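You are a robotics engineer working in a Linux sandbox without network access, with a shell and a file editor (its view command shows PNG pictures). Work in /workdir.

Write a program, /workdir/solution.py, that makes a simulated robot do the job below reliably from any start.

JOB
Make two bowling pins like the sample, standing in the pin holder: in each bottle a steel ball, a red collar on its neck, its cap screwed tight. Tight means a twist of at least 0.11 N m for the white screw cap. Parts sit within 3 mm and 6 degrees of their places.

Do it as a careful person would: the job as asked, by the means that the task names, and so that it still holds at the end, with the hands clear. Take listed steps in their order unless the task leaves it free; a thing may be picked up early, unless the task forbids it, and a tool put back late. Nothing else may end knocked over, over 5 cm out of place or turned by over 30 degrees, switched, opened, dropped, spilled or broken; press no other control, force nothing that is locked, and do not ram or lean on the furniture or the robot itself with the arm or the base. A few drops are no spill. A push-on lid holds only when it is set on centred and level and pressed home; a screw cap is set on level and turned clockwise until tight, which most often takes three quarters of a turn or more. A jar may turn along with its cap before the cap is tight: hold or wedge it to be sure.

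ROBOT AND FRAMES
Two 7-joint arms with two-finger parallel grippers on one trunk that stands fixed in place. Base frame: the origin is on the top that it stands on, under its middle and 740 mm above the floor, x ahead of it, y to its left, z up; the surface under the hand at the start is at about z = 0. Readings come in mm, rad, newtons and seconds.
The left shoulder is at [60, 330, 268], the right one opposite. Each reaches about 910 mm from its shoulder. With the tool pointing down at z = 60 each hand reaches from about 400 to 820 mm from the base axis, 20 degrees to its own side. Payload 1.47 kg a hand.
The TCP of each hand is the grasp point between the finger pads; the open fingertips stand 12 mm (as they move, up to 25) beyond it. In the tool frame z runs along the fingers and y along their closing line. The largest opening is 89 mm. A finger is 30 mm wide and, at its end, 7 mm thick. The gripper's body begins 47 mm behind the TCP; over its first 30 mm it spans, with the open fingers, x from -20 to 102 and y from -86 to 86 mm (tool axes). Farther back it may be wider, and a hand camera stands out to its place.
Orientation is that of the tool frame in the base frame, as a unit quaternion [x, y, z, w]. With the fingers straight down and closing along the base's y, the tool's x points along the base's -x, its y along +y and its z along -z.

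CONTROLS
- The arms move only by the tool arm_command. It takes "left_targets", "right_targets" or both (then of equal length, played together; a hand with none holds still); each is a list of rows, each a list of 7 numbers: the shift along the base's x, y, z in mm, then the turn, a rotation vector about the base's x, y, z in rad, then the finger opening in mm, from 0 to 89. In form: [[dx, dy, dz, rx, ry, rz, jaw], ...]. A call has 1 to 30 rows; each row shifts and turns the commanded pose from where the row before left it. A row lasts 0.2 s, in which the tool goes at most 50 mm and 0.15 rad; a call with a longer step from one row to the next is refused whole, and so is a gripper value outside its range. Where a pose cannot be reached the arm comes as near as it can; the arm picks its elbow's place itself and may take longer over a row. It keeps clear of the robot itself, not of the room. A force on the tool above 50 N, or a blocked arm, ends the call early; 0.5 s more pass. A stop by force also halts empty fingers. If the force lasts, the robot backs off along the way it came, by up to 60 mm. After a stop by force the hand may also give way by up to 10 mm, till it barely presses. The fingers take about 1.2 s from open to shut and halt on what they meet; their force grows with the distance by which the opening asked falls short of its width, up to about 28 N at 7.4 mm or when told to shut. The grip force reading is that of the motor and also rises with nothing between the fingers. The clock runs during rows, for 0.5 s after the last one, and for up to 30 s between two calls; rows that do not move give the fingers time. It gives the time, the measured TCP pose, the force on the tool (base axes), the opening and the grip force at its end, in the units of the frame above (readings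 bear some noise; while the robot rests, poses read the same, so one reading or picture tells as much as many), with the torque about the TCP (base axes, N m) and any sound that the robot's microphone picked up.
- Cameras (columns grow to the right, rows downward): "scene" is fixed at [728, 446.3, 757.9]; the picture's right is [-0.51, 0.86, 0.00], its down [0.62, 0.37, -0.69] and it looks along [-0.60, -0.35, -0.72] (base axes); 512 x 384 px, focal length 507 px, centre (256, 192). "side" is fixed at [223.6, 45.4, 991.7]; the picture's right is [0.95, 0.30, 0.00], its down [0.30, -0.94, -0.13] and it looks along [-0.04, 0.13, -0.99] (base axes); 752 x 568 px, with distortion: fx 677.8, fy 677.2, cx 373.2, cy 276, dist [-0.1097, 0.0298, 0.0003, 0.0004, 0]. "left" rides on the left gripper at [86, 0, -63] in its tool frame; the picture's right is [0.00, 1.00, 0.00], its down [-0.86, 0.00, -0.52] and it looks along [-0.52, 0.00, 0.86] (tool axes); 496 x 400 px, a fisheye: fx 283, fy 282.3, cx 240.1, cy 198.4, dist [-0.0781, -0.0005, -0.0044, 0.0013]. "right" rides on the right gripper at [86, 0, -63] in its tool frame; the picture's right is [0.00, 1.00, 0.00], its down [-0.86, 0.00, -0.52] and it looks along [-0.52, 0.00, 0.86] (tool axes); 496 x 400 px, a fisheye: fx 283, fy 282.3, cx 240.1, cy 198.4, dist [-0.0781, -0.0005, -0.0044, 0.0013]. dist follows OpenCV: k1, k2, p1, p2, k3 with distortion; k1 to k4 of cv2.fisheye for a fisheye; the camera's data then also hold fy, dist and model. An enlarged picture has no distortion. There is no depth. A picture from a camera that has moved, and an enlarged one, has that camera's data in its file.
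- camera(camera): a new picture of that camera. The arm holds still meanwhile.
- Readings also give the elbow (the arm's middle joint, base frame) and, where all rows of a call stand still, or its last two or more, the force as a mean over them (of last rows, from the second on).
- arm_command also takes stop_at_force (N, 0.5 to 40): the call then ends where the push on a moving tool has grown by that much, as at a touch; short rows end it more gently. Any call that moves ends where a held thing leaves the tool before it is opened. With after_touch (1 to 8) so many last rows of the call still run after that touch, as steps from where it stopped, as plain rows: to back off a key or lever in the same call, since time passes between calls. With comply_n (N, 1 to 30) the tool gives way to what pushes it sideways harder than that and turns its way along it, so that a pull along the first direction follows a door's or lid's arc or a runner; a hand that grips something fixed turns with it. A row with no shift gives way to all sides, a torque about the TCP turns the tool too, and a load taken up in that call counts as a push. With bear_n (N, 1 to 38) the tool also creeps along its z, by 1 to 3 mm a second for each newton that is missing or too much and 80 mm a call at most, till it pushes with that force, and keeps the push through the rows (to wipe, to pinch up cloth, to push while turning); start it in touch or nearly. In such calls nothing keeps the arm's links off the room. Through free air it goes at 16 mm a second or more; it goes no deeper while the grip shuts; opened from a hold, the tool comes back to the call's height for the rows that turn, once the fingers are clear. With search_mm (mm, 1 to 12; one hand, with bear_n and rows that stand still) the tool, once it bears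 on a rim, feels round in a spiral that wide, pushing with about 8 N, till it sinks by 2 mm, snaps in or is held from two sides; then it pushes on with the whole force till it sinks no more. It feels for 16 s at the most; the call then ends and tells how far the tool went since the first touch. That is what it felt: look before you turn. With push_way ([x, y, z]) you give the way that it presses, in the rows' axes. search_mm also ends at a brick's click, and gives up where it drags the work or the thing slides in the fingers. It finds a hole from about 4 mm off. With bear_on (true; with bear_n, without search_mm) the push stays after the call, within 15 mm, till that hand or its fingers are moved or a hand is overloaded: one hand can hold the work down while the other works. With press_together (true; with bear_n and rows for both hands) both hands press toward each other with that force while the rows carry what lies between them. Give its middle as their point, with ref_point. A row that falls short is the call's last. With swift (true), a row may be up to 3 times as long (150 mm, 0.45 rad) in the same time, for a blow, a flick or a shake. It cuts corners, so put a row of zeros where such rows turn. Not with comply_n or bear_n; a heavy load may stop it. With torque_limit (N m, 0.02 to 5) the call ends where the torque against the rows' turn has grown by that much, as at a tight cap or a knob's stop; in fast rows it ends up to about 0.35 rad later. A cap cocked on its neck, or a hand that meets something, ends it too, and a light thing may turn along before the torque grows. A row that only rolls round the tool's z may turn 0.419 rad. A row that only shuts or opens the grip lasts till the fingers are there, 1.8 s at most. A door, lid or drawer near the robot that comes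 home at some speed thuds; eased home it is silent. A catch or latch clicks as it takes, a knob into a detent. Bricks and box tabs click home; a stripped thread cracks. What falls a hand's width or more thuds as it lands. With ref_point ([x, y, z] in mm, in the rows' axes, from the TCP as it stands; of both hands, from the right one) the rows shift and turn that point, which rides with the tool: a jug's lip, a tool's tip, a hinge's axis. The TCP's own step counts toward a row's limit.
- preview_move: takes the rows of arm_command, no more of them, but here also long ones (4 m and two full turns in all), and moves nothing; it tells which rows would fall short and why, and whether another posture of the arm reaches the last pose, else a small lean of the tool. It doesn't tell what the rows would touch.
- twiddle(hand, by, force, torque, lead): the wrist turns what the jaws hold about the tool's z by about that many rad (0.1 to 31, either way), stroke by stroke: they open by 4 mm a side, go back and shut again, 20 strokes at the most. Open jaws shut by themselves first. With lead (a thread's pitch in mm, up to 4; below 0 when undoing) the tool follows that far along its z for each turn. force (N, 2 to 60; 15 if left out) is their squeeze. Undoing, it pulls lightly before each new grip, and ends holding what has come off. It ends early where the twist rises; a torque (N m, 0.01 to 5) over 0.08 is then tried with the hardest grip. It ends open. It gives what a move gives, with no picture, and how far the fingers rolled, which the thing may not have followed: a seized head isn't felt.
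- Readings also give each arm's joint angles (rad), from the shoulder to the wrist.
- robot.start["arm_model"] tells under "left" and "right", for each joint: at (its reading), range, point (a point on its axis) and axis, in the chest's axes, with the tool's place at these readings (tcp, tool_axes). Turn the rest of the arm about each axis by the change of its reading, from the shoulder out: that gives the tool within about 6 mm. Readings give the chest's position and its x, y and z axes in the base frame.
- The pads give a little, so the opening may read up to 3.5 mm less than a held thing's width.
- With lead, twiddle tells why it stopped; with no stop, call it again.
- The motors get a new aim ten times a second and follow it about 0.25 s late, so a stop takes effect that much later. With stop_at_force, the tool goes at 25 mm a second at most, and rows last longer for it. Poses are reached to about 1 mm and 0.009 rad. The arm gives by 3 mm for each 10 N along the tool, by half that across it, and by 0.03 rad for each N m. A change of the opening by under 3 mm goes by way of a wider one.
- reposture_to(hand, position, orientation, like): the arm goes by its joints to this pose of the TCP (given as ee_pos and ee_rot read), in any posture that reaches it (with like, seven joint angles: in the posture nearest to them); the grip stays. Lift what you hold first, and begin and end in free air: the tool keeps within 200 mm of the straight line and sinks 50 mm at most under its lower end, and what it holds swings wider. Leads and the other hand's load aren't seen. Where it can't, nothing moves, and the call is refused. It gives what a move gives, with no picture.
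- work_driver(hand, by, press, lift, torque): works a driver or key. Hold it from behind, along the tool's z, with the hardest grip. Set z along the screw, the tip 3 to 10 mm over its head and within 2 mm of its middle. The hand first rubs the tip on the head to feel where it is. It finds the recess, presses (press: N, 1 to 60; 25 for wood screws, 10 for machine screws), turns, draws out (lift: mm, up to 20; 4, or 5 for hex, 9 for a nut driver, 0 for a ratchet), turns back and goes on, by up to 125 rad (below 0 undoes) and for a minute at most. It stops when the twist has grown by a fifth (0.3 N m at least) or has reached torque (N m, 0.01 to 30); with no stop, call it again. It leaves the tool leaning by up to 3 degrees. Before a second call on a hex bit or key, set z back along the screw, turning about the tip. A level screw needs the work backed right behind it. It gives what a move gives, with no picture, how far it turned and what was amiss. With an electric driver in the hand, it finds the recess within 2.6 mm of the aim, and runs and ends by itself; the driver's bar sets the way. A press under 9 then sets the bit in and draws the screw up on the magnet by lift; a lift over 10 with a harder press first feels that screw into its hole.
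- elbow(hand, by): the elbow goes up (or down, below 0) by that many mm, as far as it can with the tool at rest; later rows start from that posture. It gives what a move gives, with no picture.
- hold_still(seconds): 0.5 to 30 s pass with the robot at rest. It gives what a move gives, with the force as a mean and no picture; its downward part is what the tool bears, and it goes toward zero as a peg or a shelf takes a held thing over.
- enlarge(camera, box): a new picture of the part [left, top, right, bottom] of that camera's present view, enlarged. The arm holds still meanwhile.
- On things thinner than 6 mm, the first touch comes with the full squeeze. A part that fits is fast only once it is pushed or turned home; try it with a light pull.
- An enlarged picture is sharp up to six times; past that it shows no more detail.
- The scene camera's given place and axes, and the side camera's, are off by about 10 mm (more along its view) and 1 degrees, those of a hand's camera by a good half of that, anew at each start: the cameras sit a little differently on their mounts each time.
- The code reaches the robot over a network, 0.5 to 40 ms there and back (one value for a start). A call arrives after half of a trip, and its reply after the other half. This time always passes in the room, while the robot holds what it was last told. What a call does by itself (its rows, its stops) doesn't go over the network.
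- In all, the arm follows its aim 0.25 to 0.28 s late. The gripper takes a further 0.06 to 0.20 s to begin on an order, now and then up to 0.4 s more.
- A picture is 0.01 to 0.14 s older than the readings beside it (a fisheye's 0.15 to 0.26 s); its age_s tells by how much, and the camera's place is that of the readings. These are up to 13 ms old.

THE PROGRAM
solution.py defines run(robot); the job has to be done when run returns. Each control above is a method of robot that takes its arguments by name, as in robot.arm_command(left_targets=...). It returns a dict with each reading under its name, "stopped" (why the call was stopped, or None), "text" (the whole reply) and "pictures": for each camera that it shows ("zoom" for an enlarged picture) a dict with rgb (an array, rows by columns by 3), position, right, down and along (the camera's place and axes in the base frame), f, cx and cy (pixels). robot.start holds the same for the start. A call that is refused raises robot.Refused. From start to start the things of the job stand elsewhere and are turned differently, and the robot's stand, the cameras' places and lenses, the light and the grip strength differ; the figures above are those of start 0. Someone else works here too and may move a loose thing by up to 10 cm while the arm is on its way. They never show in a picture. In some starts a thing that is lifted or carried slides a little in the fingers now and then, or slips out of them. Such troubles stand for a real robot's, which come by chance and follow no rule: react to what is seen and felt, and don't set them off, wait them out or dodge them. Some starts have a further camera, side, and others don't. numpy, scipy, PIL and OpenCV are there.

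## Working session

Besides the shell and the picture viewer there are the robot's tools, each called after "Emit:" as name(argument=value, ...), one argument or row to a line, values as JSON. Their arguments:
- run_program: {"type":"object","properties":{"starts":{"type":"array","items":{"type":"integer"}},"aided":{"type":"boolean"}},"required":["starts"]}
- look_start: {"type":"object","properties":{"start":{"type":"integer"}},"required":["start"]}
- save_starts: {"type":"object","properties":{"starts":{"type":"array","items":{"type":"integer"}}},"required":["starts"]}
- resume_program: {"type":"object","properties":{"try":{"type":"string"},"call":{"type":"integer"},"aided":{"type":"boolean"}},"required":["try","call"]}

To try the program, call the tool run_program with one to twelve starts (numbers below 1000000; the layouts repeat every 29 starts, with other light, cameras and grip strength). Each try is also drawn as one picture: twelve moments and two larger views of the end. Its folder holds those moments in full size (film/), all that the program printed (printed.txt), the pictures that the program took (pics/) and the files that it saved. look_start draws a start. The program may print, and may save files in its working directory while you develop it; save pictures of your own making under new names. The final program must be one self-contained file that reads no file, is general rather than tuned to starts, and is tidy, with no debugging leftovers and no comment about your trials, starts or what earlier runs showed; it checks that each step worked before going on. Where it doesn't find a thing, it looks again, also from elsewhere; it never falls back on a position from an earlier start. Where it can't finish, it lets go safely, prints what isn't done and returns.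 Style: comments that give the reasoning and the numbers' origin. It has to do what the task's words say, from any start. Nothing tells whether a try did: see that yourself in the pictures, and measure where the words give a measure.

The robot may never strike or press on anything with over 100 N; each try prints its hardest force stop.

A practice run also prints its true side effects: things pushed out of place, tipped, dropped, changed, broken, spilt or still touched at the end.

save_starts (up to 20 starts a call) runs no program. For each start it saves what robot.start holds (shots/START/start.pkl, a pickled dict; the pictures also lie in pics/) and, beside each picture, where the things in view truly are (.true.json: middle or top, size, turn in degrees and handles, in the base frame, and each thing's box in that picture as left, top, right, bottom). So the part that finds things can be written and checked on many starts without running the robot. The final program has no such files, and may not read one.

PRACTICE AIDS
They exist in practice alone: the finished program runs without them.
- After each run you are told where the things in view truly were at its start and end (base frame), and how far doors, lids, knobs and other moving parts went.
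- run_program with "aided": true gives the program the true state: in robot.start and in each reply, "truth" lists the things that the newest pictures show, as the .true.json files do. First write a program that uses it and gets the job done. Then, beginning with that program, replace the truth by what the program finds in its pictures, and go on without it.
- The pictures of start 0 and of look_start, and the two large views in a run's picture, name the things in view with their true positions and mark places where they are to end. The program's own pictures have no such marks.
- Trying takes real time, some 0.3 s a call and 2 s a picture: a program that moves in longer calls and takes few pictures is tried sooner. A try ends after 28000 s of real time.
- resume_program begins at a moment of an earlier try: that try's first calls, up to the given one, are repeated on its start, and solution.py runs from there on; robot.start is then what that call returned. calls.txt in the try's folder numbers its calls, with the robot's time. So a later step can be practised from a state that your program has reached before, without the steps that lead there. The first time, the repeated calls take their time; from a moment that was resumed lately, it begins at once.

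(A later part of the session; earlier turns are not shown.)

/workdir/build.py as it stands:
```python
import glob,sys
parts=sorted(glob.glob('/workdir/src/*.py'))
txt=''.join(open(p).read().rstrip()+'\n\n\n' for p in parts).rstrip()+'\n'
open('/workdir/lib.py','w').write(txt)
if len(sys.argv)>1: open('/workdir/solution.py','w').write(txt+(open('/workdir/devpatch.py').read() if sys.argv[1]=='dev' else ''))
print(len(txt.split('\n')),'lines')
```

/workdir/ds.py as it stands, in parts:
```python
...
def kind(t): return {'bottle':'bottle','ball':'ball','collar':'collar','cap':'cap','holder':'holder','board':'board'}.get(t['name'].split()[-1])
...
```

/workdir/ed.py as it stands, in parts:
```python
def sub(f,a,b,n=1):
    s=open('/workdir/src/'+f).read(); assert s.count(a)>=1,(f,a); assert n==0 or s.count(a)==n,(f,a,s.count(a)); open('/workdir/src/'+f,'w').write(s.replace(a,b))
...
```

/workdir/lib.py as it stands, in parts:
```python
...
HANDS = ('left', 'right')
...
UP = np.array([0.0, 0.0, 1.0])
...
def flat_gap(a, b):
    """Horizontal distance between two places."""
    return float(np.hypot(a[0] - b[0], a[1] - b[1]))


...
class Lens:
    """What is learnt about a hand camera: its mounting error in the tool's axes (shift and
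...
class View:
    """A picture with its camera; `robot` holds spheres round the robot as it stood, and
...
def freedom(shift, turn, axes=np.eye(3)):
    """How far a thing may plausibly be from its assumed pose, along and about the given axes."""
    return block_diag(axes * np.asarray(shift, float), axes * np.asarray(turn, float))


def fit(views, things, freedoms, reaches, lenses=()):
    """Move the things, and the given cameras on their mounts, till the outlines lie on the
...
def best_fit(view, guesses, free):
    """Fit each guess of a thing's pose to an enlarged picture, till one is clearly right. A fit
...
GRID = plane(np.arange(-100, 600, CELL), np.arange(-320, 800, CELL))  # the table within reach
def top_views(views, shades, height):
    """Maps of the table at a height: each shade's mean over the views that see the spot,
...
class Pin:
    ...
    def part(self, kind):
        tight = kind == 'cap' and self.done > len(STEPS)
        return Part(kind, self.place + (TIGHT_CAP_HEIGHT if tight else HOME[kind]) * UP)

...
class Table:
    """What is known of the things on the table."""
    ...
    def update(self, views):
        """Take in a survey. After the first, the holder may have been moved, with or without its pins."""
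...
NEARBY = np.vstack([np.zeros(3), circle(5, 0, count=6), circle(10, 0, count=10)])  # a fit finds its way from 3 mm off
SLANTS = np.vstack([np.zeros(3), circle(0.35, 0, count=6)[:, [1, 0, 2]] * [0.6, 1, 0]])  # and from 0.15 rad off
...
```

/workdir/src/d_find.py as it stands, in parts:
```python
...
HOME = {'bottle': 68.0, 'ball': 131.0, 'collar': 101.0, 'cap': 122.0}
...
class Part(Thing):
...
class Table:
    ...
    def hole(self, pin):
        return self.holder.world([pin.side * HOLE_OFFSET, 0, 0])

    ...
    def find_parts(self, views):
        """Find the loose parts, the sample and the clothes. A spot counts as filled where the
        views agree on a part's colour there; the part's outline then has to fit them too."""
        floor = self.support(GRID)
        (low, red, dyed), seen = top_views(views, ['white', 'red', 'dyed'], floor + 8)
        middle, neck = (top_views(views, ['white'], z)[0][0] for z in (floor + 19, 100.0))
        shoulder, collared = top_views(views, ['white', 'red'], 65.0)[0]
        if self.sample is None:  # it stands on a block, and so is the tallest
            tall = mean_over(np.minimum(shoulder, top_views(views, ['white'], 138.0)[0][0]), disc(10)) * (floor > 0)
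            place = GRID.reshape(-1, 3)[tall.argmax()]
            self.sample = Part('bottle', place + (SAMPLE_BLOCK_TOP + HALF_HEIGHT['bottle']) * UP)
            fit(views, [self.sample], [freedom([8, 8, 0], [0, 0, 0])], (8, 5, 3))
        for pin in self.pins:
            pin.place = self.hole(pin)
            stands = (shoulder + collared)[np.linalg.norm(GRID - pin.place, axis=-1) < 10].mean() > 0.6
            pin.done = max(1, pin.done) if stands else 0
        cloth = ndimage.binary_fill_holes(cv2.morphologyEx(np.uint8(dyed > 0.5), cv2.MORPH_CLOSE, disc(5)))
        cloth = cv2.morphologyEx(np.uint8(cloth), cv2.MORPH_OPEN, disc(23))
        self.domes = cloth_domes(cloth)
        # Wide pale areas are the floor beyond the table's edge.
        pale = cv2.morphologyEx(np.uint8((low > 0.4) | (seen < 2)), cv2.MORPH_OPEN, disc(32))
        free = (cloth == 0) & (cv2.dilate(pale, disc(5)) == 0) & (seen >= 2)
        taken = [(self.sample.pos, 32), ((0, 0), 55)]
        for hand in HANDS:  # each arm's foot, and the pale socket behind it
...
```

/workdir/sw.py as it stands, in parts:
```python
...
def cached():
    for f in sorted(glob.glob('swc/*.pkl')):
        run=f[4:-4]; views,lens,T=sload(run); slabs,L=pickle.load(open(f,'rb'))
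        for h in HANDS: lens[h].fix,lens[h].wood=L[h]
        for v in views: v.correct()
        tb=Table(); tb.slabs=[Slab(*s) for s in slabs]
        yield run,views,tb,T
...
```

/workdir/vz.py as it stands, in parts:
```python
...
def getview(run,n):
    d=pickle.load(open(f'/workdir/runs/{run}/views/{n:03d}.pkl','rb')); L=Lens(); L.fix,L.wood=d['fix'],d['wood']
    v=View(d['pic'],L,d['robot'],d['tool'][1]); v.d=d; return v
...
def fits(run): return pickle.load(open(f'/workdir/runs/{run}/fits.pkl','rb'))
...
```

View /workdir/runs/055_start2911/film.png

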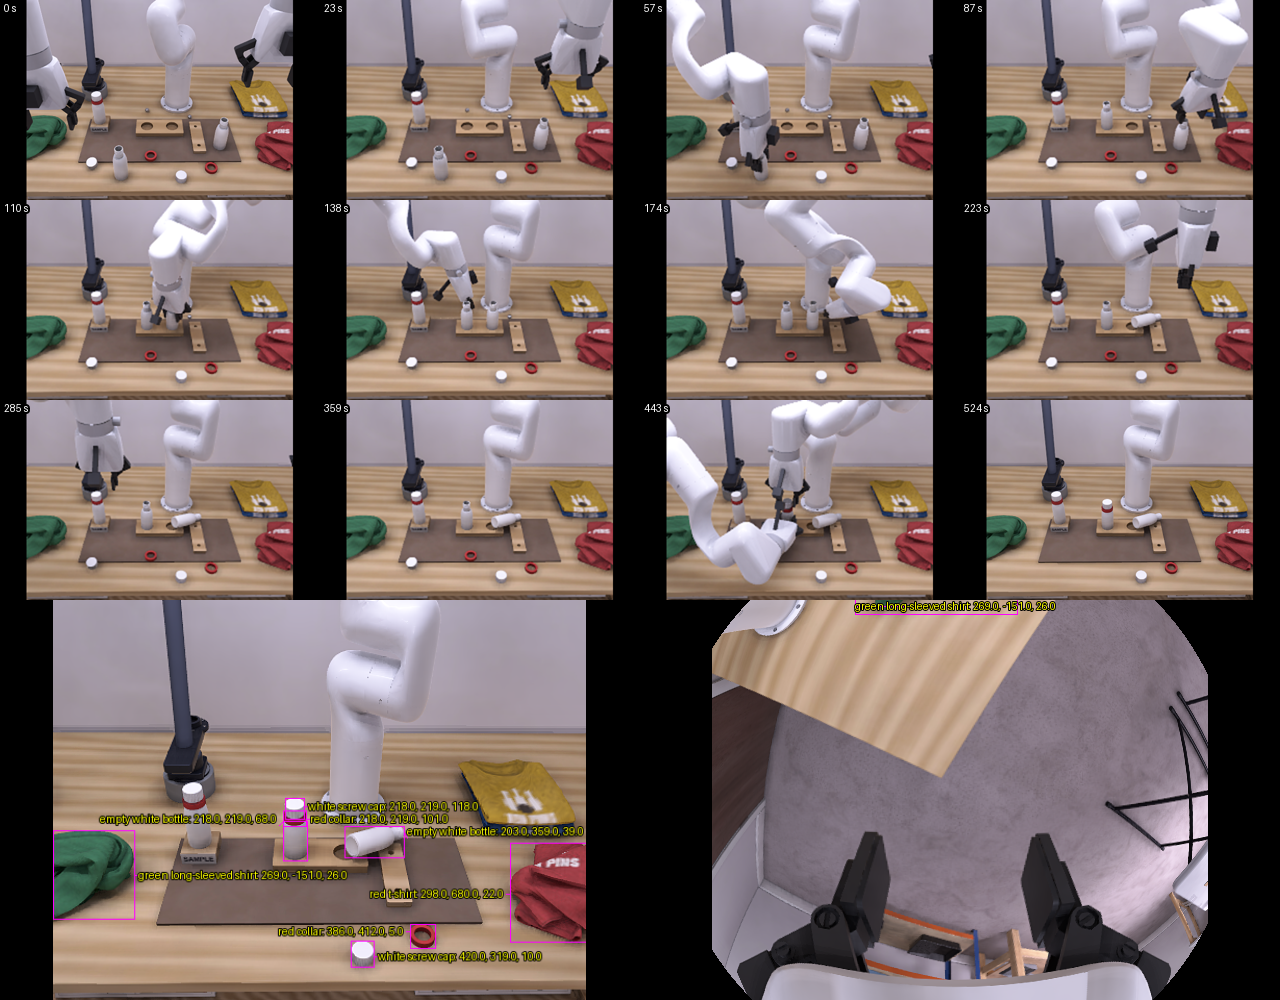

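```bash
cd /workdir && grep -n -E "survey|found|SETBACK in adv" runs/056_start2911/log.txt | cut -c1-230; grep -o -E " v[0-9]+ " runs/056_start2911/log.txt | uniq | tr -d '\n'; echo; ls runs/055_start2911/pics | wc -l; ls runs/055_start2911/pics | sed -n 60,66p; grep -l "SETBACK in adv" runs/04*/log.txt runs/05*/log.txt | tr '\n' ' '
```

```text
1:   0    0 #0 survey 0
15:  26   30 #23  found [('bot', [296.0, 454.0, 62.0], 0), ('bot', [407.0, 148.0, 56.0], 0), ('cap', [420.0, 320.0, 10.0], 0), ('cap', [373.0, 57.0, 13.0], 15), ('col', [343.0, 232.0, 11.0], 0), ('col', [385.0, 413.0, 5.0], 0), ('
361: 102  173 #113 SETBACK in advance the ball slipped out of the left hand
364: 104  177 #114 survey 1
376: 128  210 #135  found [('bot', [194.0, 341.0, 44.0], 90), ('cap', [420.0, 320.0, 10.0], 0), ('cap', [373.0, 57.0, 13.0], 15), ('col', [343.0, 232.0, 11.0], 0), ('col', [385.0, 413.0, 5.0], 0)] [2, 1] [219.9 260.5   0. ]
398: 130  214 #137 SETBACK in advance the bottle is no longer where it was seen
401: 132  219 #138 survey -1
415: 156  256 #161  found [('bot', [193.0, 343.0, 44.0], 90), ('cap', [372.0, 57.0, 13.0], 15), ('cap', [420.0, 320.0, 10.0], 0), ('col', [343.0, 232.0, 11.0], 0), ('col', [385.0, 413.0, 5.0], 0)] [2, 1] [219.6 260.4   0. ]
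438: 161  265 #164 SETBACK in advance the bottle is no longer where it was seen
441: 163  270 #165 survey 0
454: 184  300 #187  found [('bot', [193.0, 343.0, 44.0], 90), ('cap', [420.0, 320.0, 10.0], 0), ('cap', [373.0, 57.0, 13.0], 15), ('col', [343.0, 232.0, 11.0], 0), ('col', [385.0, 413.0, 5.0], 0)] [2, 1] [219.8 260.4   0. ]
476: 187  305 #189 SETBACK in advance the bottle is no longer where it was seen
479: 189  310 #190 survey 1
491: 212  344 #211  found [('bot', [194.0, 342.0, 44.0], 90), ('cap', [420.0, 320.0, 10.0], 0), ('cap', [373.0, 57.0, 13.0], 15), ('col', [343.0, 232.0, 11.0], 0), ('col', [385.0, 413.0, 5.0], 0)] [2, 1] [219.7 260.6   0. ]
 v11  v12  v13  v14  v15  v16  v17  v18  v19  v20  v21  v22  v23  v34  v45  v56  v67  v68  v69  v70  v71  v72  v73  v74  v75 
158
150_right.png
152_right.json
152_right.png
155_right.json
155_right.png
158_left.json
158_left.png
runs/040_start108/log.txt runs/040_start95/log.txt runs/041_start122/log.txt runs/041_start126/log.txt runs/041_start128/log.txt runs/041_start129/log.txt runs/041_start131/log.txt runs/041_start132/log.txt runs/041_start144/log.txt runs/046_start144/log.txt runs/046_start151/log.txt runs/046_start153/log.txt runs/047_start160/log.txt runs/047_start164/log.txt runs/047_start165/log.txt runs/047_start166/log.txt runs/047_start167/log.txt runs/048_start160/log.txt runs/048_start174/log.txt runs/048_start178/log.txt runs/048_start179/log.txt runs/048_start182/log.txt runs/049_start185/log.txt runs/051_start207/log.txt runs/051_start215/log.txt runs/056_start2911/log.txt 
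```

```bash
cd /workdir && cat src/c_camera.py
```

```text
# ---------------------------------------------------------------- pictures

CAMERA_AT = np.array([86.0, 0, -63])  # the hand camera's place in the tool frame


def ramp(value, low, high):
    return np.clip((value - low) / (high - low), 0, 1)


# Colours are divided by that of the table's wood, which takes out a camera's gain and cast.
# Materials are told apart by hue, whatever the light: blue over red is then 1 for wood,
# 1.1 for the board, and 1.3 to 1.6 for white plastic and steel.
SHADES = {
    'light': lambda r, g, b: (r + g + b) / 3,
    'colour': lambda r, g, b: np.dstack([np.sqrt(r + g + b), b - r, r - g]),
    'log light': lambda r, g, b: np.log(r + g + b),
    'whiteness': lambda r, g, b: b - r,
    'steel': lambda r, g, b: np.minimum(b - r, 0.38),
    'redness': lambda r, g, b: np.clip(r - g, 0, 0.4),
    'white': lambda r, g, b: ramp(b / r, 1.17, 1.29) * ramp(g / r, 1.6, 1.4),
    'red': lambda r, g, b: ramp(r / g, 1.4, 1.9),
    'dyed': lambda r, g, b: np.maximum(ramp(abs(np.log(r / g)), 0.35, 0.5), ramp(b / r, 0.72, 0.58))}


class Lens:
    """What is learnt about a hand camera: its mounting error in the tool's axes (shift and
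    rotation vector), and the colour in which it shows the table's wood."""

    def __init__(self):
        self.fix, self.wood = np.zeros(6), np.full(3, 140, np.float32)


class View:
    """A picture with its camera; `robot` holds spheres round the robot as it stood, and
    `mount` the axes of the tool that the camera rides on."""

    def __init__(self, picture, lens, robot, mount):
        self.rgb = np.asarray(picture['rgb'])
        self.lens, self.robot, self.mount, self.nearest, self.shades = lens, robot, mount, None, {}
        self.focal = np.array([picture['f'], picture.get('fy', picture['f'])], float)
        self.centre = np.array([picture['cx'], picture['cy']], float)
        self.fisheye = [float(k) for k in picture['dist']] if picture.get('model') == 'fisheye' else None
        given = np.array([picture['right'], picture['down'], picture['along']], float).T
        self.given = np.array(picture['position'], float), Rotation.from_matrix(given).as_matrix()
        self.correct()

    def correct(self):
        (pos, axes), fix = self.given, self.lens.fix
        self.pos, self.axes = pos + self.mount @ fix[:3], Rotation.from_rotvec(self.mount @ fix[3:]).as_matrix() @ axes

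    def bend(self, angle):
        k, square = self.fisheye, angle * angle
        return 1 + square * (k[0] + square * (k[1] + square * (k[2] + square * k[3])))

    def project(self, points):
        v = (points - self.pos.astype(points.dtype)) @ self.axes.astype(points.dtype)
        if self.fisheye is None:
            scale = 1 / np.maximum(v[..., 2], 1e-3)
        else:
            off_axis = np.hypot(v[..., 0], v[..., 1]) + 1e-9
            angle = np.arctan2(off_axis, v[..., 2])
            scale = angle * self.bend(np.minimum(angle, 1.2)) / off_axis
        return v[..., :2] * scale[..., None] * self.focal + self.centre

    def rays(self, pixels):
        u = (np.asarray(pixels, float) - self.centre) / self.focal
        if self.fisheye is None:
            return unit(np.concatenate([u, np.ones_like(u[..., :1])], -1)) @ self.axes.T
        bent = angle = np.linalg.norm(u, axis=-1, keepdims=True) + 1e-12
        for _ in range(6):
            angle = bent / self.bend(angle)
        return np.concatenate([u / bent * np.sin(angle), np.cos(angle)], -1) @ self.axes.T

    def sample(self, image, points):
        """An image's values where the points show, zero outside of it."""
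        uv = self.project(points).astype(np.float32)
        flat = uv.reshape(-1, 2)
        flat = np.pad(flat, ((0, 512 - len(flat) % 512), (0, 0))).reshape(-1, 512, 2)
        values = cv2.remap(image, flat, None, cv2.INTER_LINEAR).reshape((-1,) + image.shape[2:])
        return values[:uv.size // 2].reshape(uv.shape[:-1] + image.shape[2:])

    def shade(self, name):
        if name not in self.shades:
            self.shades[name] = SHADES[name](*np.moveaxis((self.rgb + np.float32(4)) / self.lens.wood, 2, 0))
        return self.shades[name]

    def hidden(self, points):
        """Which points lie outside the picture or behind the robot."""
        return self.sample(self.reach(), points) < np.linalg.norm(points - self.pos, axis=-1)

    def reach(self):
        """For each pixel the distance at which it meets the robot; zero where it shows nothing."""
        if self.nearest is not None:
            return self.nearest
        rows, cols = self.rgb.shape[:2]
        pixels = np.stack(np.meshgrid(np.arange(0, cols, 2) + 0.5, np.arange(0, rows, 2) + 0.5), -1)
        rays = self.rays(pixels).astype(np.float32)
        depth = np.full(rays.shape[:2], 3000, np.float32)
        for sphere in self.robot:
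            offset = sphere[:3] - self.pos
            distance, radius = np.linalg.norm(offset), sphere[3] + 1.5
            if distance > radius + 25:  # the nearer ones are this camera's own housing
                covered = rays @ (offset / distance).astype(np.float32) > np.sqrt(1 - (radius / distance) ** 2)
                depth[covered] = np.minimum(depth[covered], distance)
        depth = cv2.resize(depth, (cols, rows), interpolation=cv2.INTER_NEAREST)
        depth[cv2.blur(self.rgb.max(2), (3, 3)) < 10] = 0  # the lens's black corners
        self.nearest = cv2.erode(depth, np.ones((5, 5)), borderType=cv2.BORDER_CONSTANT, borderValue=0)
        return self.nearest


@dataclass
class Outline:
    """Points on a convex edge with their tangents, and a point inside, in the base frame.
    `shade` names the image in which the inside is the brighter (`sign` 1) or darker side;
    in the 'colour' image any change counts."""
    points: np.ndarray
    tangents: np.ndarray
    inside: np.ndarray
    shade: str
    sign: int = 1

    def only(self, keep):
        return Outline(self.points[keep], self.tangents[keep], self.inside, self.shade, self.sign)


def circle(radius, height, at=(0, 0), count=48):
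    angle = np.linspace(0, 2 * np.pi, count, endpoint=False)
    return np.c_[at[0] + radius * np.cos(angle), at[1] + radius * np.sin(angle), np.full(count, float(height))]


def rectangle(half, height):
    return np.array([(sx * half[0], sy * half[1], height) for sx, sy in ((1, 1), (-1, 1), (-1, -1), (1, -1))], float)


def polygon(corners, spacing, shade, sign=1):
    """Evenly spaced points along a closed line."""
    corners = np.vstack([corners, corners[:1]])
    sides = np.diff(corners, axis=0)
    along = np.r_[0, np.cumsum(np.linalg.norm(sides, axis=1))]
    at = np.arange(spacing / 2, along[-1], spacing)
    side = np.searchsorted(along, at) - 1
    tangents = unit(sides[side])
    return Outline(corners[side] + tangents * (at - along[side])[:, None], tangents, corners[:-1].mean(0), shade, sign)


def flatten(view, points, middle):
    """Points as a plain camera aimed at `middle` would show them, in mm at that distance."""
    ahead = unit(middle - view.pos)
    right = unit(np.cross(view.axes[:, 1], ahead))
    seen = (points - view.pos) @ np.c_[right, np.cross(ahead, right), ahead]
    return (np.linalg.norm(middle - view.pos) * seen[:, :2] / np.maximum(seen[:, 2:], 1)).astype(np.float32)


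def silhouette(view, solid, spacing, shade, sign=1):
    """The edge that a convex solid, given by its points, shows against its background."""
    hull = cv2.convexHull(flatten(view, solid, solid.mean(0)), returnPoints=False)
    return polygon(solid[hull[:, 0]], spacing, shade, sign)


def overlap(view, points, solid):
    """How far (mm) each point shows inside a convex solid's silhouette; below zero outside."""
    middle = solid.mean(0)
    hull = cv2.convexHull(flatten(view, solid, middle))[:, 0]
    outward = unit((np.roll(hull, -1, 0) - hull)[:, ::-1] * [1, -1])
    return ((hull - flatten(view, points, middle)[:, None]) * outward).sum(-1).min(1)


def trace(view, outline, reach):
    """Search across an outline for the picture's edge, `reach` mm to either side. For the
    points in sight it gives the points, how the miss grows as they move (px per mm along
    each axis), the miss itself (px) and whether an edge was found."""
    outline = outline.only(~view.hidden(outline.points))
    points = outline.points
    if not len(points):
        return points, points, np.zeros(0), np.zeros(0, bool)
    pixels = view.project(points)
    motion = (view.project(points[:, None] + 0.1 * np.eye(3)) - pixels[:, None]) / 0.1
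    along = unit(np.einsum('ni,nij->nj', outline.tangents, motion))
    normals = along[:, ::-1] * [1, -1]
    normals *= np.sign(((pixels - view.project(outline.inside)) * normals).sum(1))[:, None]
    span = max(2.0, reach * view.focal[0] / np.linalg.norm(points - view.pos, axis=1).mean())
    steps = np.arange(-span - 3, span + 3.1, 0.5)
    image = view.shade(outline.shade)
    profile = sum(cv2.remap(image, (pixels[:, None] + steps[:, None] * normals[:, None]
                                    + side * along[:, None]).astype(np.float32), None, cv2.INTER_LINEAR)
                  for side in (-1, 0, 1)) / 3
    slope = ndimage.gaussian_filter1d(profile, 2.0, axis=1, order=1, mode='nearest')
    slope = np.linalg.norm(slope, axis=2) if slope.ndim == 3 else -outline.sign * slope
    peak = np.zeros(slope.shape, bool)
    peak[:, 1:-1] = (slope[:, 1:-1] > slope[:, 2:]) & (slope[:, 1:-1] >= slope[:, :-2])
    # Of several edges the stronger wins, with a mild preference for the nearer.
    nearness = 1 - 0.5 * (steps / span) ** 2
    merit = np.where(peak & (slope > 0) & (abs(steps) <= span), np.sqrt(abs(slope)) * nearness, 0)
    best, row = np.clip(merit.argmax(1), 1, len(steps) - 2), np.arange(len(pixels))
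    before, top, after = (slope[row, best + k] for k in (-1, 0, 1))
    offset = steps[best] + 0.25 * (before - after) / np.minimum(before - 2 * top + after, -1e-6)
    found = (merit[row, best] > 0) & (top > 0.006)  # above the slope that grain alone gives
    return points, np.einsum('nij,nj->ni', motion, normals), -offset, found


def freedom(shift, turn, axes=np.eye(3)):
    """How far a thing may plausibly be from its assumed pose, along and about the given axes."""
    return block_diag(axes * np.asarray(shift, float), axes * np.asarray(turn, float))


def fit(views, things, freedoms, reaches, lenses=()):
    """Move the things, and the given cameras on their mounts, till the outlines lie on the
    pictures' edges. Gives the share of the outlines that does, and how many points were seen."""
    lenses = list(lenses)
    play = freedom([10] * 3, [0.02] * 3)
    total = np.zeros(6 * (len(things) + len(lenses)))
    for reach in reaches:
        rows, misses, usable, scales = [], [], [], []
        for view in views:
            for k, thing in enumerate(things):
                for outline in thing.outlines(view):
                    for solid in (solid for cover in thing.behind for solid in cover.solids()):
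                        outline = outline.only((overlap(view, outline.points, solid) < -1.5)
                                               | (outline.points[:, 2] > solid[:, 2].max() + 1))
                    points, growth, miss, found = trace(view, outline, reach)
                    row = np.zeros((len(points), len(total) // 6, 6))
                    row[:, k] = np.c_[growth, np.cross(points - thing.pos, growth)] @ freedoms[k]
                    if view.lens in lenses:
                        row[:, len(things) + lenses.index(view.lens)] = -np.c_[
                            growth @ view.mount, np.cross(points - view.pos, growth) @ view.mount] @ play
                    rows.append(row.reshape(len(points), len(total)))
                    misses.append(miss)
                    usable.append(found)
                    scales.append(np.maximum(0.3, 0.2 * reach * np.linalg.norm(growth, axis=1)))
        if not sum(map(len, misses)):
            return 0.0, 0
        rows, misses, usable, scales = map(np.concatenate, (rows, misses, usable, scales))
        step = np.zeros(len(total))
        for widen in (4, 2, 1, 1, 1):  # reweighting, so that wrong edges lose their say
            weights = usable / (1 + ((misses + rows @ step) / (widen * scales)) ** 2)
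            weighted = rows.T * weights
            step = np.linalg.solve(weighted @ rows + np.eye(len(total)), -weighted @ misses - total)
        total += step
        for thing, free, change in zip(things, freedoms, step.reshape(-1, 6)):
            change = free @ change
            thing.pos, thing.axes = thing.pos + change[:3], Rotation.from_rotvec(change[3:]).as_matrix() @ thing.axes
        for lens, change in zip(lenses, step.reshape(-1, 6)[len(things):]):
            lens.fix = lens.fix + play @ change
            for view in views:
                view.correct()
    return float(np.mean(usable & (abs(misses + rows @ step) < np.maximum(1, 2 * scales)))), len(misses)


def best_fit(view, guesses, free):
    """Fit each guess of a thing's pose to an enlarged picture, till one is clearly right. A fit
    far from the first guess, or with less of its outline in sight, counts for less. Gives the
    best, or None where all are poor."""
    best, expected, most = (0.42, None), guesses[0].pos, 30
    for thing in guesses:
        share, count = fit([view], [thing], [free], (4, 2.5, 1.5, 0.8, 0.5))
        most = max(most, count) if thing is guesses[0] else most
        merit = share * (count > 30) * min(1, count / most) - 0.02 * min(10, np.linalg.norm(thing.pos - expected))
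        best = max(best, (merit, thing), key=lambda pair: pair[0])
        if best[0] > 0.74:
            break
    return best[1]
```

```bash
cd /workdir && cat > rs.py <<'E'
from ds import *
def resurveys(pattern):
    for f in sorted(glob.glob(pattern)):
        run=f.split('/')[1]; log=open(f).read()
        if 'survey 1' not in log: continue
        used={int(n) for n in re.findall(r' v(\d+) ',log)}; N=len(glob.glob(f'runs/{run}/views/*'))
        groups=[list(g) for k,g in itertools.groupby(range(1,N+1),lambda n:n in used) if not k]
        groups=[g[i:i+10] for g in groups for i in range(0,len(g),10)]
        groups=[g for g in groups if len(g)>=8]
        lens={h:Lens() for h in HANDS}
        def load(g):
            D=[pickle.load(open(f'runs/{run}/views/{k:03d}.pkl','rb')) for k in g]; T={}
            for d in D:
                for t in d.get('truth') or []:
                    if 'centre' in t: T[t['name'],tuple(np.round(np.array(t['centre'])/4))]=t
            return [View(d['pic'],lens[d['hand']],d['robot'],d['tool'][1]) for d in D],list(T.values())
        tb=Table()
        try: tb.update(load(groups[0])[0])
        except Setback: continue
        for g in groups[1:3]:
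            views,T=load(g); yield run,views,tb,T
E
cat > t70.py <<'E'
from rs import *
for run,views,tb,T in resurveys(sys.argv[1]):
    tb.update(views); out=[]
    M={z:sum(top_views(views,['white','red'],z)[0]) for z in (65.,100.,112.)}
    for pin in tb.pins:
        true=any(kind(t)=='bottle' and flat_gap(t['centre'],pin.place)<8 and abs(t['centre'][2]-68)<4 for t in T)
        d=np.linalg.norm(GRID-pin.place,axis=-1)
        out.append('%s %.2f %.2f %.2f'%('Y' if true else 'n',M[65.][d<10].mean(),M[100.][d<8].mean(),M[112.][d<8].mean()))
    print(run[:3],run[9:],' | '.join(out),end=' ;  ',flush=True)
E
(OMP_NUM_THREADS=1 python3 t70.py 'runs/04[0-6]*/log.txt' > /tmp/a.txt 2>&1 & OMP_NUM_THREADS=1 python3 t70.py 'runs/04[7-9]*/log.txt' > /tmp/b.txt 2>&1;  OMP_NUM_THREADS=1 python3 t70.py 'runs/05*/log.txt' >> /tmp/b.txt 2>&1; wait); cat /tmp/a.txt /tmp/b.txt
```

```text
040 108 Y 0.85 0.90 1.00 | Y 0.90 0.72 0.82 ;  040 95 Y 0.83 0.91 1.00 | Y 0.93 0.89 1.00 ;  041 126 Y 0.99 0.97 0.93 | Y 0.98 0.87 0.82 ;  041 129 Y 1.00 0.87 0.77 | Y 0.95 0.84 0.80 ;  041 131 Y 0.88 0.72 0.72 | Y 1.00 0.91 0.81 ;  041 132 Y 0.90 0.73 0.73 | Y 0.80 0.58 0.72 ;  041 144 Y 0.91 0.81 0.77 | Y 1.00 0.92 0.79 ;  041 144 Y 0.80 0.54 0.73 | Y 0.99 0.88 0.80 ;  046 144 Y 0.90 0.54 0.79 | Y 1.00 0.89 0.75 ;  046 144 Y 0.82 0.52 0.72 | Y 0.99 0.88 0.79 ;  046 151 Y 0.99 0.87 0.72 | Y 1.00 0.94 0.85 ;  046 153 Y 1.00 0.94 0.80 | n 0.00 0.00 0.00 ;  046 153 Y 0.98 0.86 0.78 | n 0.00 0.00 0.00 ;  047 160 Y 1.00 0.92 0.78 | Y 1.00 0.93 0.86 ;  047 160 Y 0.87 0.82 0.78 | Y 0.96 0.86 0.80 ;  047 164 Y 0.93 0.69 0.81 | Y 0.89 0.59 0.77 ;  047 165 Y 1.00 0.85 0.73 | Y 1.00 0.93 0.81 ;  047 166 Y 1.00 0.95 0.86 | Y 0.98 0.88 0.83 ;  047 167 Y 0.90 0.65 0.82 | Y 0.86 0.58 0.69 ;  048 160 Y 0.90 0.77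 0.76 | Y 0.92 0.72 0.85 ;  048 174 Y 0.85 0.78 0.90 | Y 0.88 0.60 0.79 ;  048 178 Y 0.83 0.74 0.77 | Y 0.93 0.84 0.72 ;  048 179 Y 0.99 0.95 0.81 | n 0.00 0.03 0.08 ;  048 182 Y 1.00 0.96 0.85 | Y 0.95 0.84 0.77 ;  049 185 Y 0.93 0.65 0.82 | Y 0.92 0.62 0.66 ;  051 207 Y 0.88 0.91 1.00 | Y 0.90 0.72 0.83 ;  051 207 Y 0.87 0.95 1.00 | Y 0.84 0.68 0.68 ;  051 215 Y 0.99 0.80 1.00 | Y 0.94 0.67 0.77 ;  056 2911 Y 0.96 0.86 0.80 | n 0.84 0.49 0.54 ;  056 2911 Y 0.91 0.75 0.69 | n 0.69 0.47 0.42 ;  
```

```bash
cd /workdir && cat > t70.py <<'E'
from rs import *
for run,views,tb,T in resurveys(sys.argv[1]):
    tb.update(views); out=[]
    M={z:sum(top_views(views,['white','red'],z)[0]) for z in (120.,)}
    for pin in tb.pins:
        true=any(kind(t)=='bottle' and flat_gap(t['centre'],pin.place)<8 and abs(t['centre'][2]-68)<4 for t in T)
        d=np.linalg.norm(GRID-pin.place,axis=-1); p=pin.part('bottle'); p.behind=[tb.holder]
        out.append('%s %.2f %.2f'%('Y' if true else 'n',fit(views,[p],[freedom([3,3,0],[0,0,0])],(4,3,2))[0],M[120.][d<8].mean()))
    print(' | '.join(out),sum(p.kind=='bottle' for p in tb.loose),end=' ;  ',flush=True)
E
(OMP_NUM_THREADS=1 python3 t70.py 'runs/04[0-6]*/log.txt' > /tmp/a.txt 2>&1 & OMP_NUM_THREADS=1 python3 t70.py 'runs/04[7-9]*/log.txt' > /tmp/b.txt 2>&1;  OMP_NUM_THREADS=1 python3 t70.py 'runs/05*/log.txt' >> /tmp/b.txt 2>&1; wait); cat /tmp/a.txt /tmp/b.txt
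```

```text
Y 0.47 1.00 | Y 0.69 0.80 0 ;  Y 0.48 1.00 | Y 0.44 1.00 0 ;  Y 0.82 0.92 | Y 0.82 0.78 0 ;  Y 0.86 0.75 | Y 0.82 0.77 0 ;  Y 0.74 0.65 | Y 0.89 0.78 0 ;  Y 0.67 0.53 | Y 0.63 0.57 0 ;  Y 0.81 0.75 | Y 0.86 0.73 0 ;  Y 0.60 0.71 | Y 0.90 0.75 0 ;  Y 0.63 0.76 | Y 0.86 0.70 0 ;  Y 0.65 0.71 | Y 0.91 0.75 0 ;  Y 0.88 0.68 | Y 0.87 0.79 0 ;  Y 0.88 0.79 | n 0.04 0.00 1 ;  Y 0.89 0.75 | n 0.04 0.00 1 ;  Y 0.87 0.75 | Y 0.90 0.86 0 ;  Y 0.72 0.73 | Y 0.85 0.79 0 ;  Y 0.69 0.81 | Y 0.60 0.75 0 ;  Y 0.89 0.65 | Y 0.88 0.76 0 ;  Y 0.87 0.86 | Y 0.92 0.80 0 ;  Y 0.65 0.80 | Y 0.66 0.66 0 ;  Y 0.77 0.72 | Y 0.80 0.85 0 ;  Y 0.65 0.89 | Y 0.65 0.79 0 ;  Y 0.73 0.61 | Y 0.84 0.52 0 ;  Y 0.84 0.78 | n 0.07 0.15 1 ;  Y 0.87 0.81 | Y 0.89 0.70 0 ;  Y 0.66 0.81 | Y 0.68 0.59 0 ;  Y 0.46 1.00 | Y 0.72 0.81 0 ;  Y 0.48 1.00 | Y 0.61 0.64 0 ;  Y 0.50 1.00 | Y 0.70 0.74 0 ;  Y 0.92 0.75 | n 0.11 0.56 1 ;  Y 0.92 0.66 | n 0.11 0.40 1 ;  
```

```bash
cd /workdir && cat > /tmp/e.py <<'E'
import sys; sys.path.insert(0,'/workdir')
from ed import *
sub('d_find.py','''        middle, neck = (top_views(views, ['white'], z)[0][0] for z in (floor + 19, 100.0))
        shoulder, collared = top_views(views, ['white', 'red'], 65.0)[0]
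''','''        middle, shoulder, neck = (top_views(views, ['white'], z)[0][0] for z in (floor + 19, 65.0, 100.0))
''')
sub('d_find.py','''        for pin in self.pins:
            pin.place = self.hole(pin)
            stands = (shoulder + collared)[np.linalg.norm(GRID - pin.place, axis=-1) < 10].mean() > 0.6
''','''        for pin in self.pins:  # a collar and a cap leave nearly half of a bottle's outline
            pin.place = self.hole(pin)
            bottle = Part('bottle', pin.place + HOME['bottle'] * UP, behind=[self.holder])
            stands = fit(views, [bottle], [freedom([3, 3, 0], [0, 0, 0])], (4, 3, 2))[0] > 0.27
''')
E
python3 /tmp/e.py; python3 build.py; cat > t71.py <<'E'
from sw import *
out=[]
for run,views,tb,T in list(cached())[int(sys.argv[1])::2]:
    for pin in tb.pins:
        b=Part('bottle',tb.hole(pin)+68*UP,behind=[tb.holder]); out.append(fit(views,[b],[freedom([3,3,0],[0,0,0])],(4,3,2))[0])
    for v in views: v.nearest=None; v.shades={}
print(len(out),np.sort(out)[-8:])
E
cat > t72.py <<'E'
from rs import *
for run,views,tb,T in resurveys('runs/056_start2911/log.txt'):
    tb.update(views); print([p.done for p in tb.pins],[(p.pos,p.axis) for p in tb.loose if p.kind=='bottle'],[(t['centre'],t['tilt'],t['yaw']) for t in T if kind(t)=='bottle'])
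E
(OMP_NUM_THREADS=1 python3 t71.py 0 & OMP_NUM_THREADS=1 python3 t71.py 1; wait); python3 t72.py
```

```text
1878 lines
90 [0.09 0.09 0.1  0.1  0.1  0.11 0.12 0.14]
92 [0.1  0.11 0.11 0.11 0.11 0.11 0.12 0.12]
[1, 0] [(array([194.17, 340.72,  44.  ]), array([-0.22,  0.97,  0.  ]))] [([194.0, 343.0, 43.0], 90, -167.0), ([220.0, 217.0, 68.0], 0, 24.0)]
[1, 0] [(array([193.42, 343.08,  44.  ]), array([-0.22,  0.97,  0.  ]))] [([194.0, 343.0, 43.0], 90, -167.0), ([220.0, 217.0, 68.0], 0, 24.0)]
```

```bash
cd /workdir && cat t63.py; echo ----; cat t55.py; echo ---; cat t66.py
```

```text
from vz import *; import lib, collections
old=Part.outlines
def new(self,view):
    f=old(self,view)
    if self.kind=='cap' and view.fisheye is None:
        e=polygon(self.world(circle(15.3,9.0)),0.8,'colour')
        f.append(e.only(overlap(view,e.points,self.solids()[0])>1.5))
    return f
res=collections.defaultdict(list)
runs=sorted(os.path.basename(r) for r in glob.glob('runs/04[6789]_*')+glob.glob('runs/051_*'))[int(sys.argv[1])::2]
for run in runs:
    seen=set(); b0=None
    for F in fits(run):
        if not F['who'].startswith('aim') or F['n'] in seen: continue
        seen.add(F['n']); b=F['before']; k=b['kind']
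        if k!='cap': continue
        v=getview(run,F['n']); A=v.d['tool'][1]
        if run=='051_start207' and F['n']>=35: b0=b0 or b; b=b0
        T=[x for x in (v.d['truth'] or []) if x['name'].split()[-1]==k]
        if not T: continue
        T=min(T,key=lambda x:np.linalg.norm(b['pos']-x['centre']))
        for name,o in (('old',old),('new',new)):
            Part.outlines=o
            free=freedom([3,0.5,3],[0.02,0.1,0],A)
            p=best_fit(v,[Part(k,b['pos']+A@d,Rotation.from_rotvec(A@t).as_matrix()@b['axes']) for t in [np.zeros(3),*circle(0.35,0,count=6)[:,[1,0,2]]*[0.6,1,1]] for d in NEARBY[:,[0,2,1]]],free)
            if p is None: print(run,F['n'],k,name,'none'); continue
            s=fit([v],[Part(k,p.pos,p.axes)],[free*0],(0.5,))[0]
            e=p.pos-T['centre']; x=(s,np.hypot(*e[:2]),abs(e[2]),abs(np.degrees(p.tilt)-T['tilt']))
            res[k,name].append(x)
            if x[3]>3 or s<0.7 or '207' in run: print(run,F['n'],k,name,np.round(x,2),np.degrees(p.axis@A)[:2].round(),np.degrees(b['axes'][:,2]@A)[:2].round())
for k,x in res.items(): print(k,len(x),np.mean(x,0),np.percentile(x,90,axis=0))
----
# aim on saved views: old and new freedom / merit
from vz import *; import lib, collections
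res=collections.defaultdict(list)
def bf(view,guesses,free,rel):
    best,expected,first=(0.42,None,0),guesses[0].pos,None
    for t in guesses:
        share,count=fit([view],[t],[free],(4,2.5,1.5,0.8,0.5)); first=first or count
        merit=share*(count>30)*(min(1,count/max(first,1)) if rel else 1)-0.02*min(10,np.linalg.norm(t.pos-expected))
        best=max(best,(merit,t,share),key=lambda p:p[0])
        if best[0]>0.74: break
    return best
for run in sorted(os.path.basename(r) for r in glob.glob('runs/04[678]_*'))[int(sys.argv[1])::2]:
    seen=set()
    for F in fits(run):
        if not F['who'].startswith('aim') or F['n'] in seen: continue
        seen.add(F['n']); v=getview(run,F['n']); b=F['before']; k=b['kind']; A=v.d['tool'][1]
        if k=='ball': continue
        T=[x for x in (v.d['truth'] or []) if x['name'].split()[-1]==k]
        if not T: continue
        T=min(T,key=lambda x:np.linalg.norm(b['pos']-x['centre']))
        for name,rx,rel in (('old',0,0),('rx',0.02,1)):
            m,p,s=bf(v,[Part(k,b['pos']+A@d,b['axes']) for d in NEARBY[:,[0,2,1]]],freedom([3,0.5,3],[rx,0.1,0],A),rel)
            if p is None: print(run,F['n'],k,name,'none'); continue
            e=p.pos-T['centre']; x=(s,np.hypot(*e[:2]),abs(e[2]),abs(np.degrees(p.tilt)-T['tilt']))
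            res[k,name].append(x)
            if x[1]>2.5 or x[3]>2.5 or s<0.6: print(run,F['n'],k,name,np.round(x,2))
pickle.dump(dict(res),open('/tmp/r%s.pkl'%sys.argv[1],'wb'))
---
# all ball drops: where the bottle is after the release
import pickle, numpy as np,glob
from scipy.spatial.transform import Rotation as Ro
out=[]
for d in sorted(glob.glob('runs/0[345]*/readings.pkl')):
    R=pickle.load(open(d,'rb'))
    for i,r in enumerate(R[1:-2],1):
        for h in('left','right'):
            w0,w1=R[i-1][h+'_gripper_width'],r[h+'_gripper_width']
            if 14<w0<17.5 and w1>18 and r[h+'_ee_pos'][2]>130 and r.get('truth') and R[i-1].get('truth'):
                p=np.array(r[h+'_ee_pos']); A=Ro.from_quat(r[h+'_ee_rot']).as_matrix()
                def near(r,k):
                    T=[t for t in r['truth'] if t['name'].endswith(k)]; return min(T,key=lambda t:np.linalg.norm((p-t['centre'])[:2])) if T else None
                b0,b1,s0=near(R[i-1],'bottle'),near(r,'bottle'),near(R[i-1],'ball')
                if not(b0 and b1 and s0): continue
                out.append((abs((b1['yaw']-b0['yaw']+180)%360-180),b1['tilt'],b1['centre'][2],round(np.degrees(np.arcsin(-A[2,0]))),(np.array(s0['centre'])-b0['centre']).tolist(),d[5:-13]))
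print(len(out)); a=np.array([o[:4] for o in out]); print(np.percentile(a[:,0],[10,25,50,75,90,99]))
for o in sorted(out)[-14:]: print(o)
```

```bash
cd /workdir && cat > t73.py <<'E'
from vz import *
n=0
for run in sorted(os.path.basename(r) for r in glob.glob('runs/04[6789]_*')+glob.glob('runs/05[12]_*'))[int(sys.argv[1])::2]:
    seen=set()
    for F in fits(run):
        if not F['who'].startswith('aim') or F['n'] in seen: continue
        seen.add(F['n']); b=F['before']; k=b['kind']
        if k not in('bottle','collar'): continue
        v=getview(run,F['n']); A=v.d['tool'][1]
        T=[x for x in (v.d['truth'] or []) if x['name'].split()[-1]==k]
        if not T: continue
        T=min(T,key=lambda x:np.linalg.norm(b['pos']-x['centre'])); free=freedom([3,0.5,3],[0.02,0.1,0],A); R=[]
        for S in (SLANTS[:1],SLANTS):
            p=best_fit(v,[Part(k,b['pos']+A@d,Rotation.from_rotvec(A@t).as_matrix()@b['axes']) for t in S for d in NEARBY[:,[0,2,1]]],free)
            e=p.pos-T['centre'] if p else np.full(3,99.); R.append(np.round([np.hypot(*e[:2]),abs(e[2]),abs(np.degrees(p.tilt)-T['tilt']) if p else 99],1))
        n+=1
        if abs(R[0]-R[1]).max()>0.8: print(run,F['n'],k,*R)
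print(n)
E
(OMP_NUM_THREADS=1 timeout 550 python3 t73.py 0 & OMP_NUM_THREADS=1 timeout 550 python3 t73.py 1; wait); python3 build.py dev
```

```text
120
126
1878 lines
```

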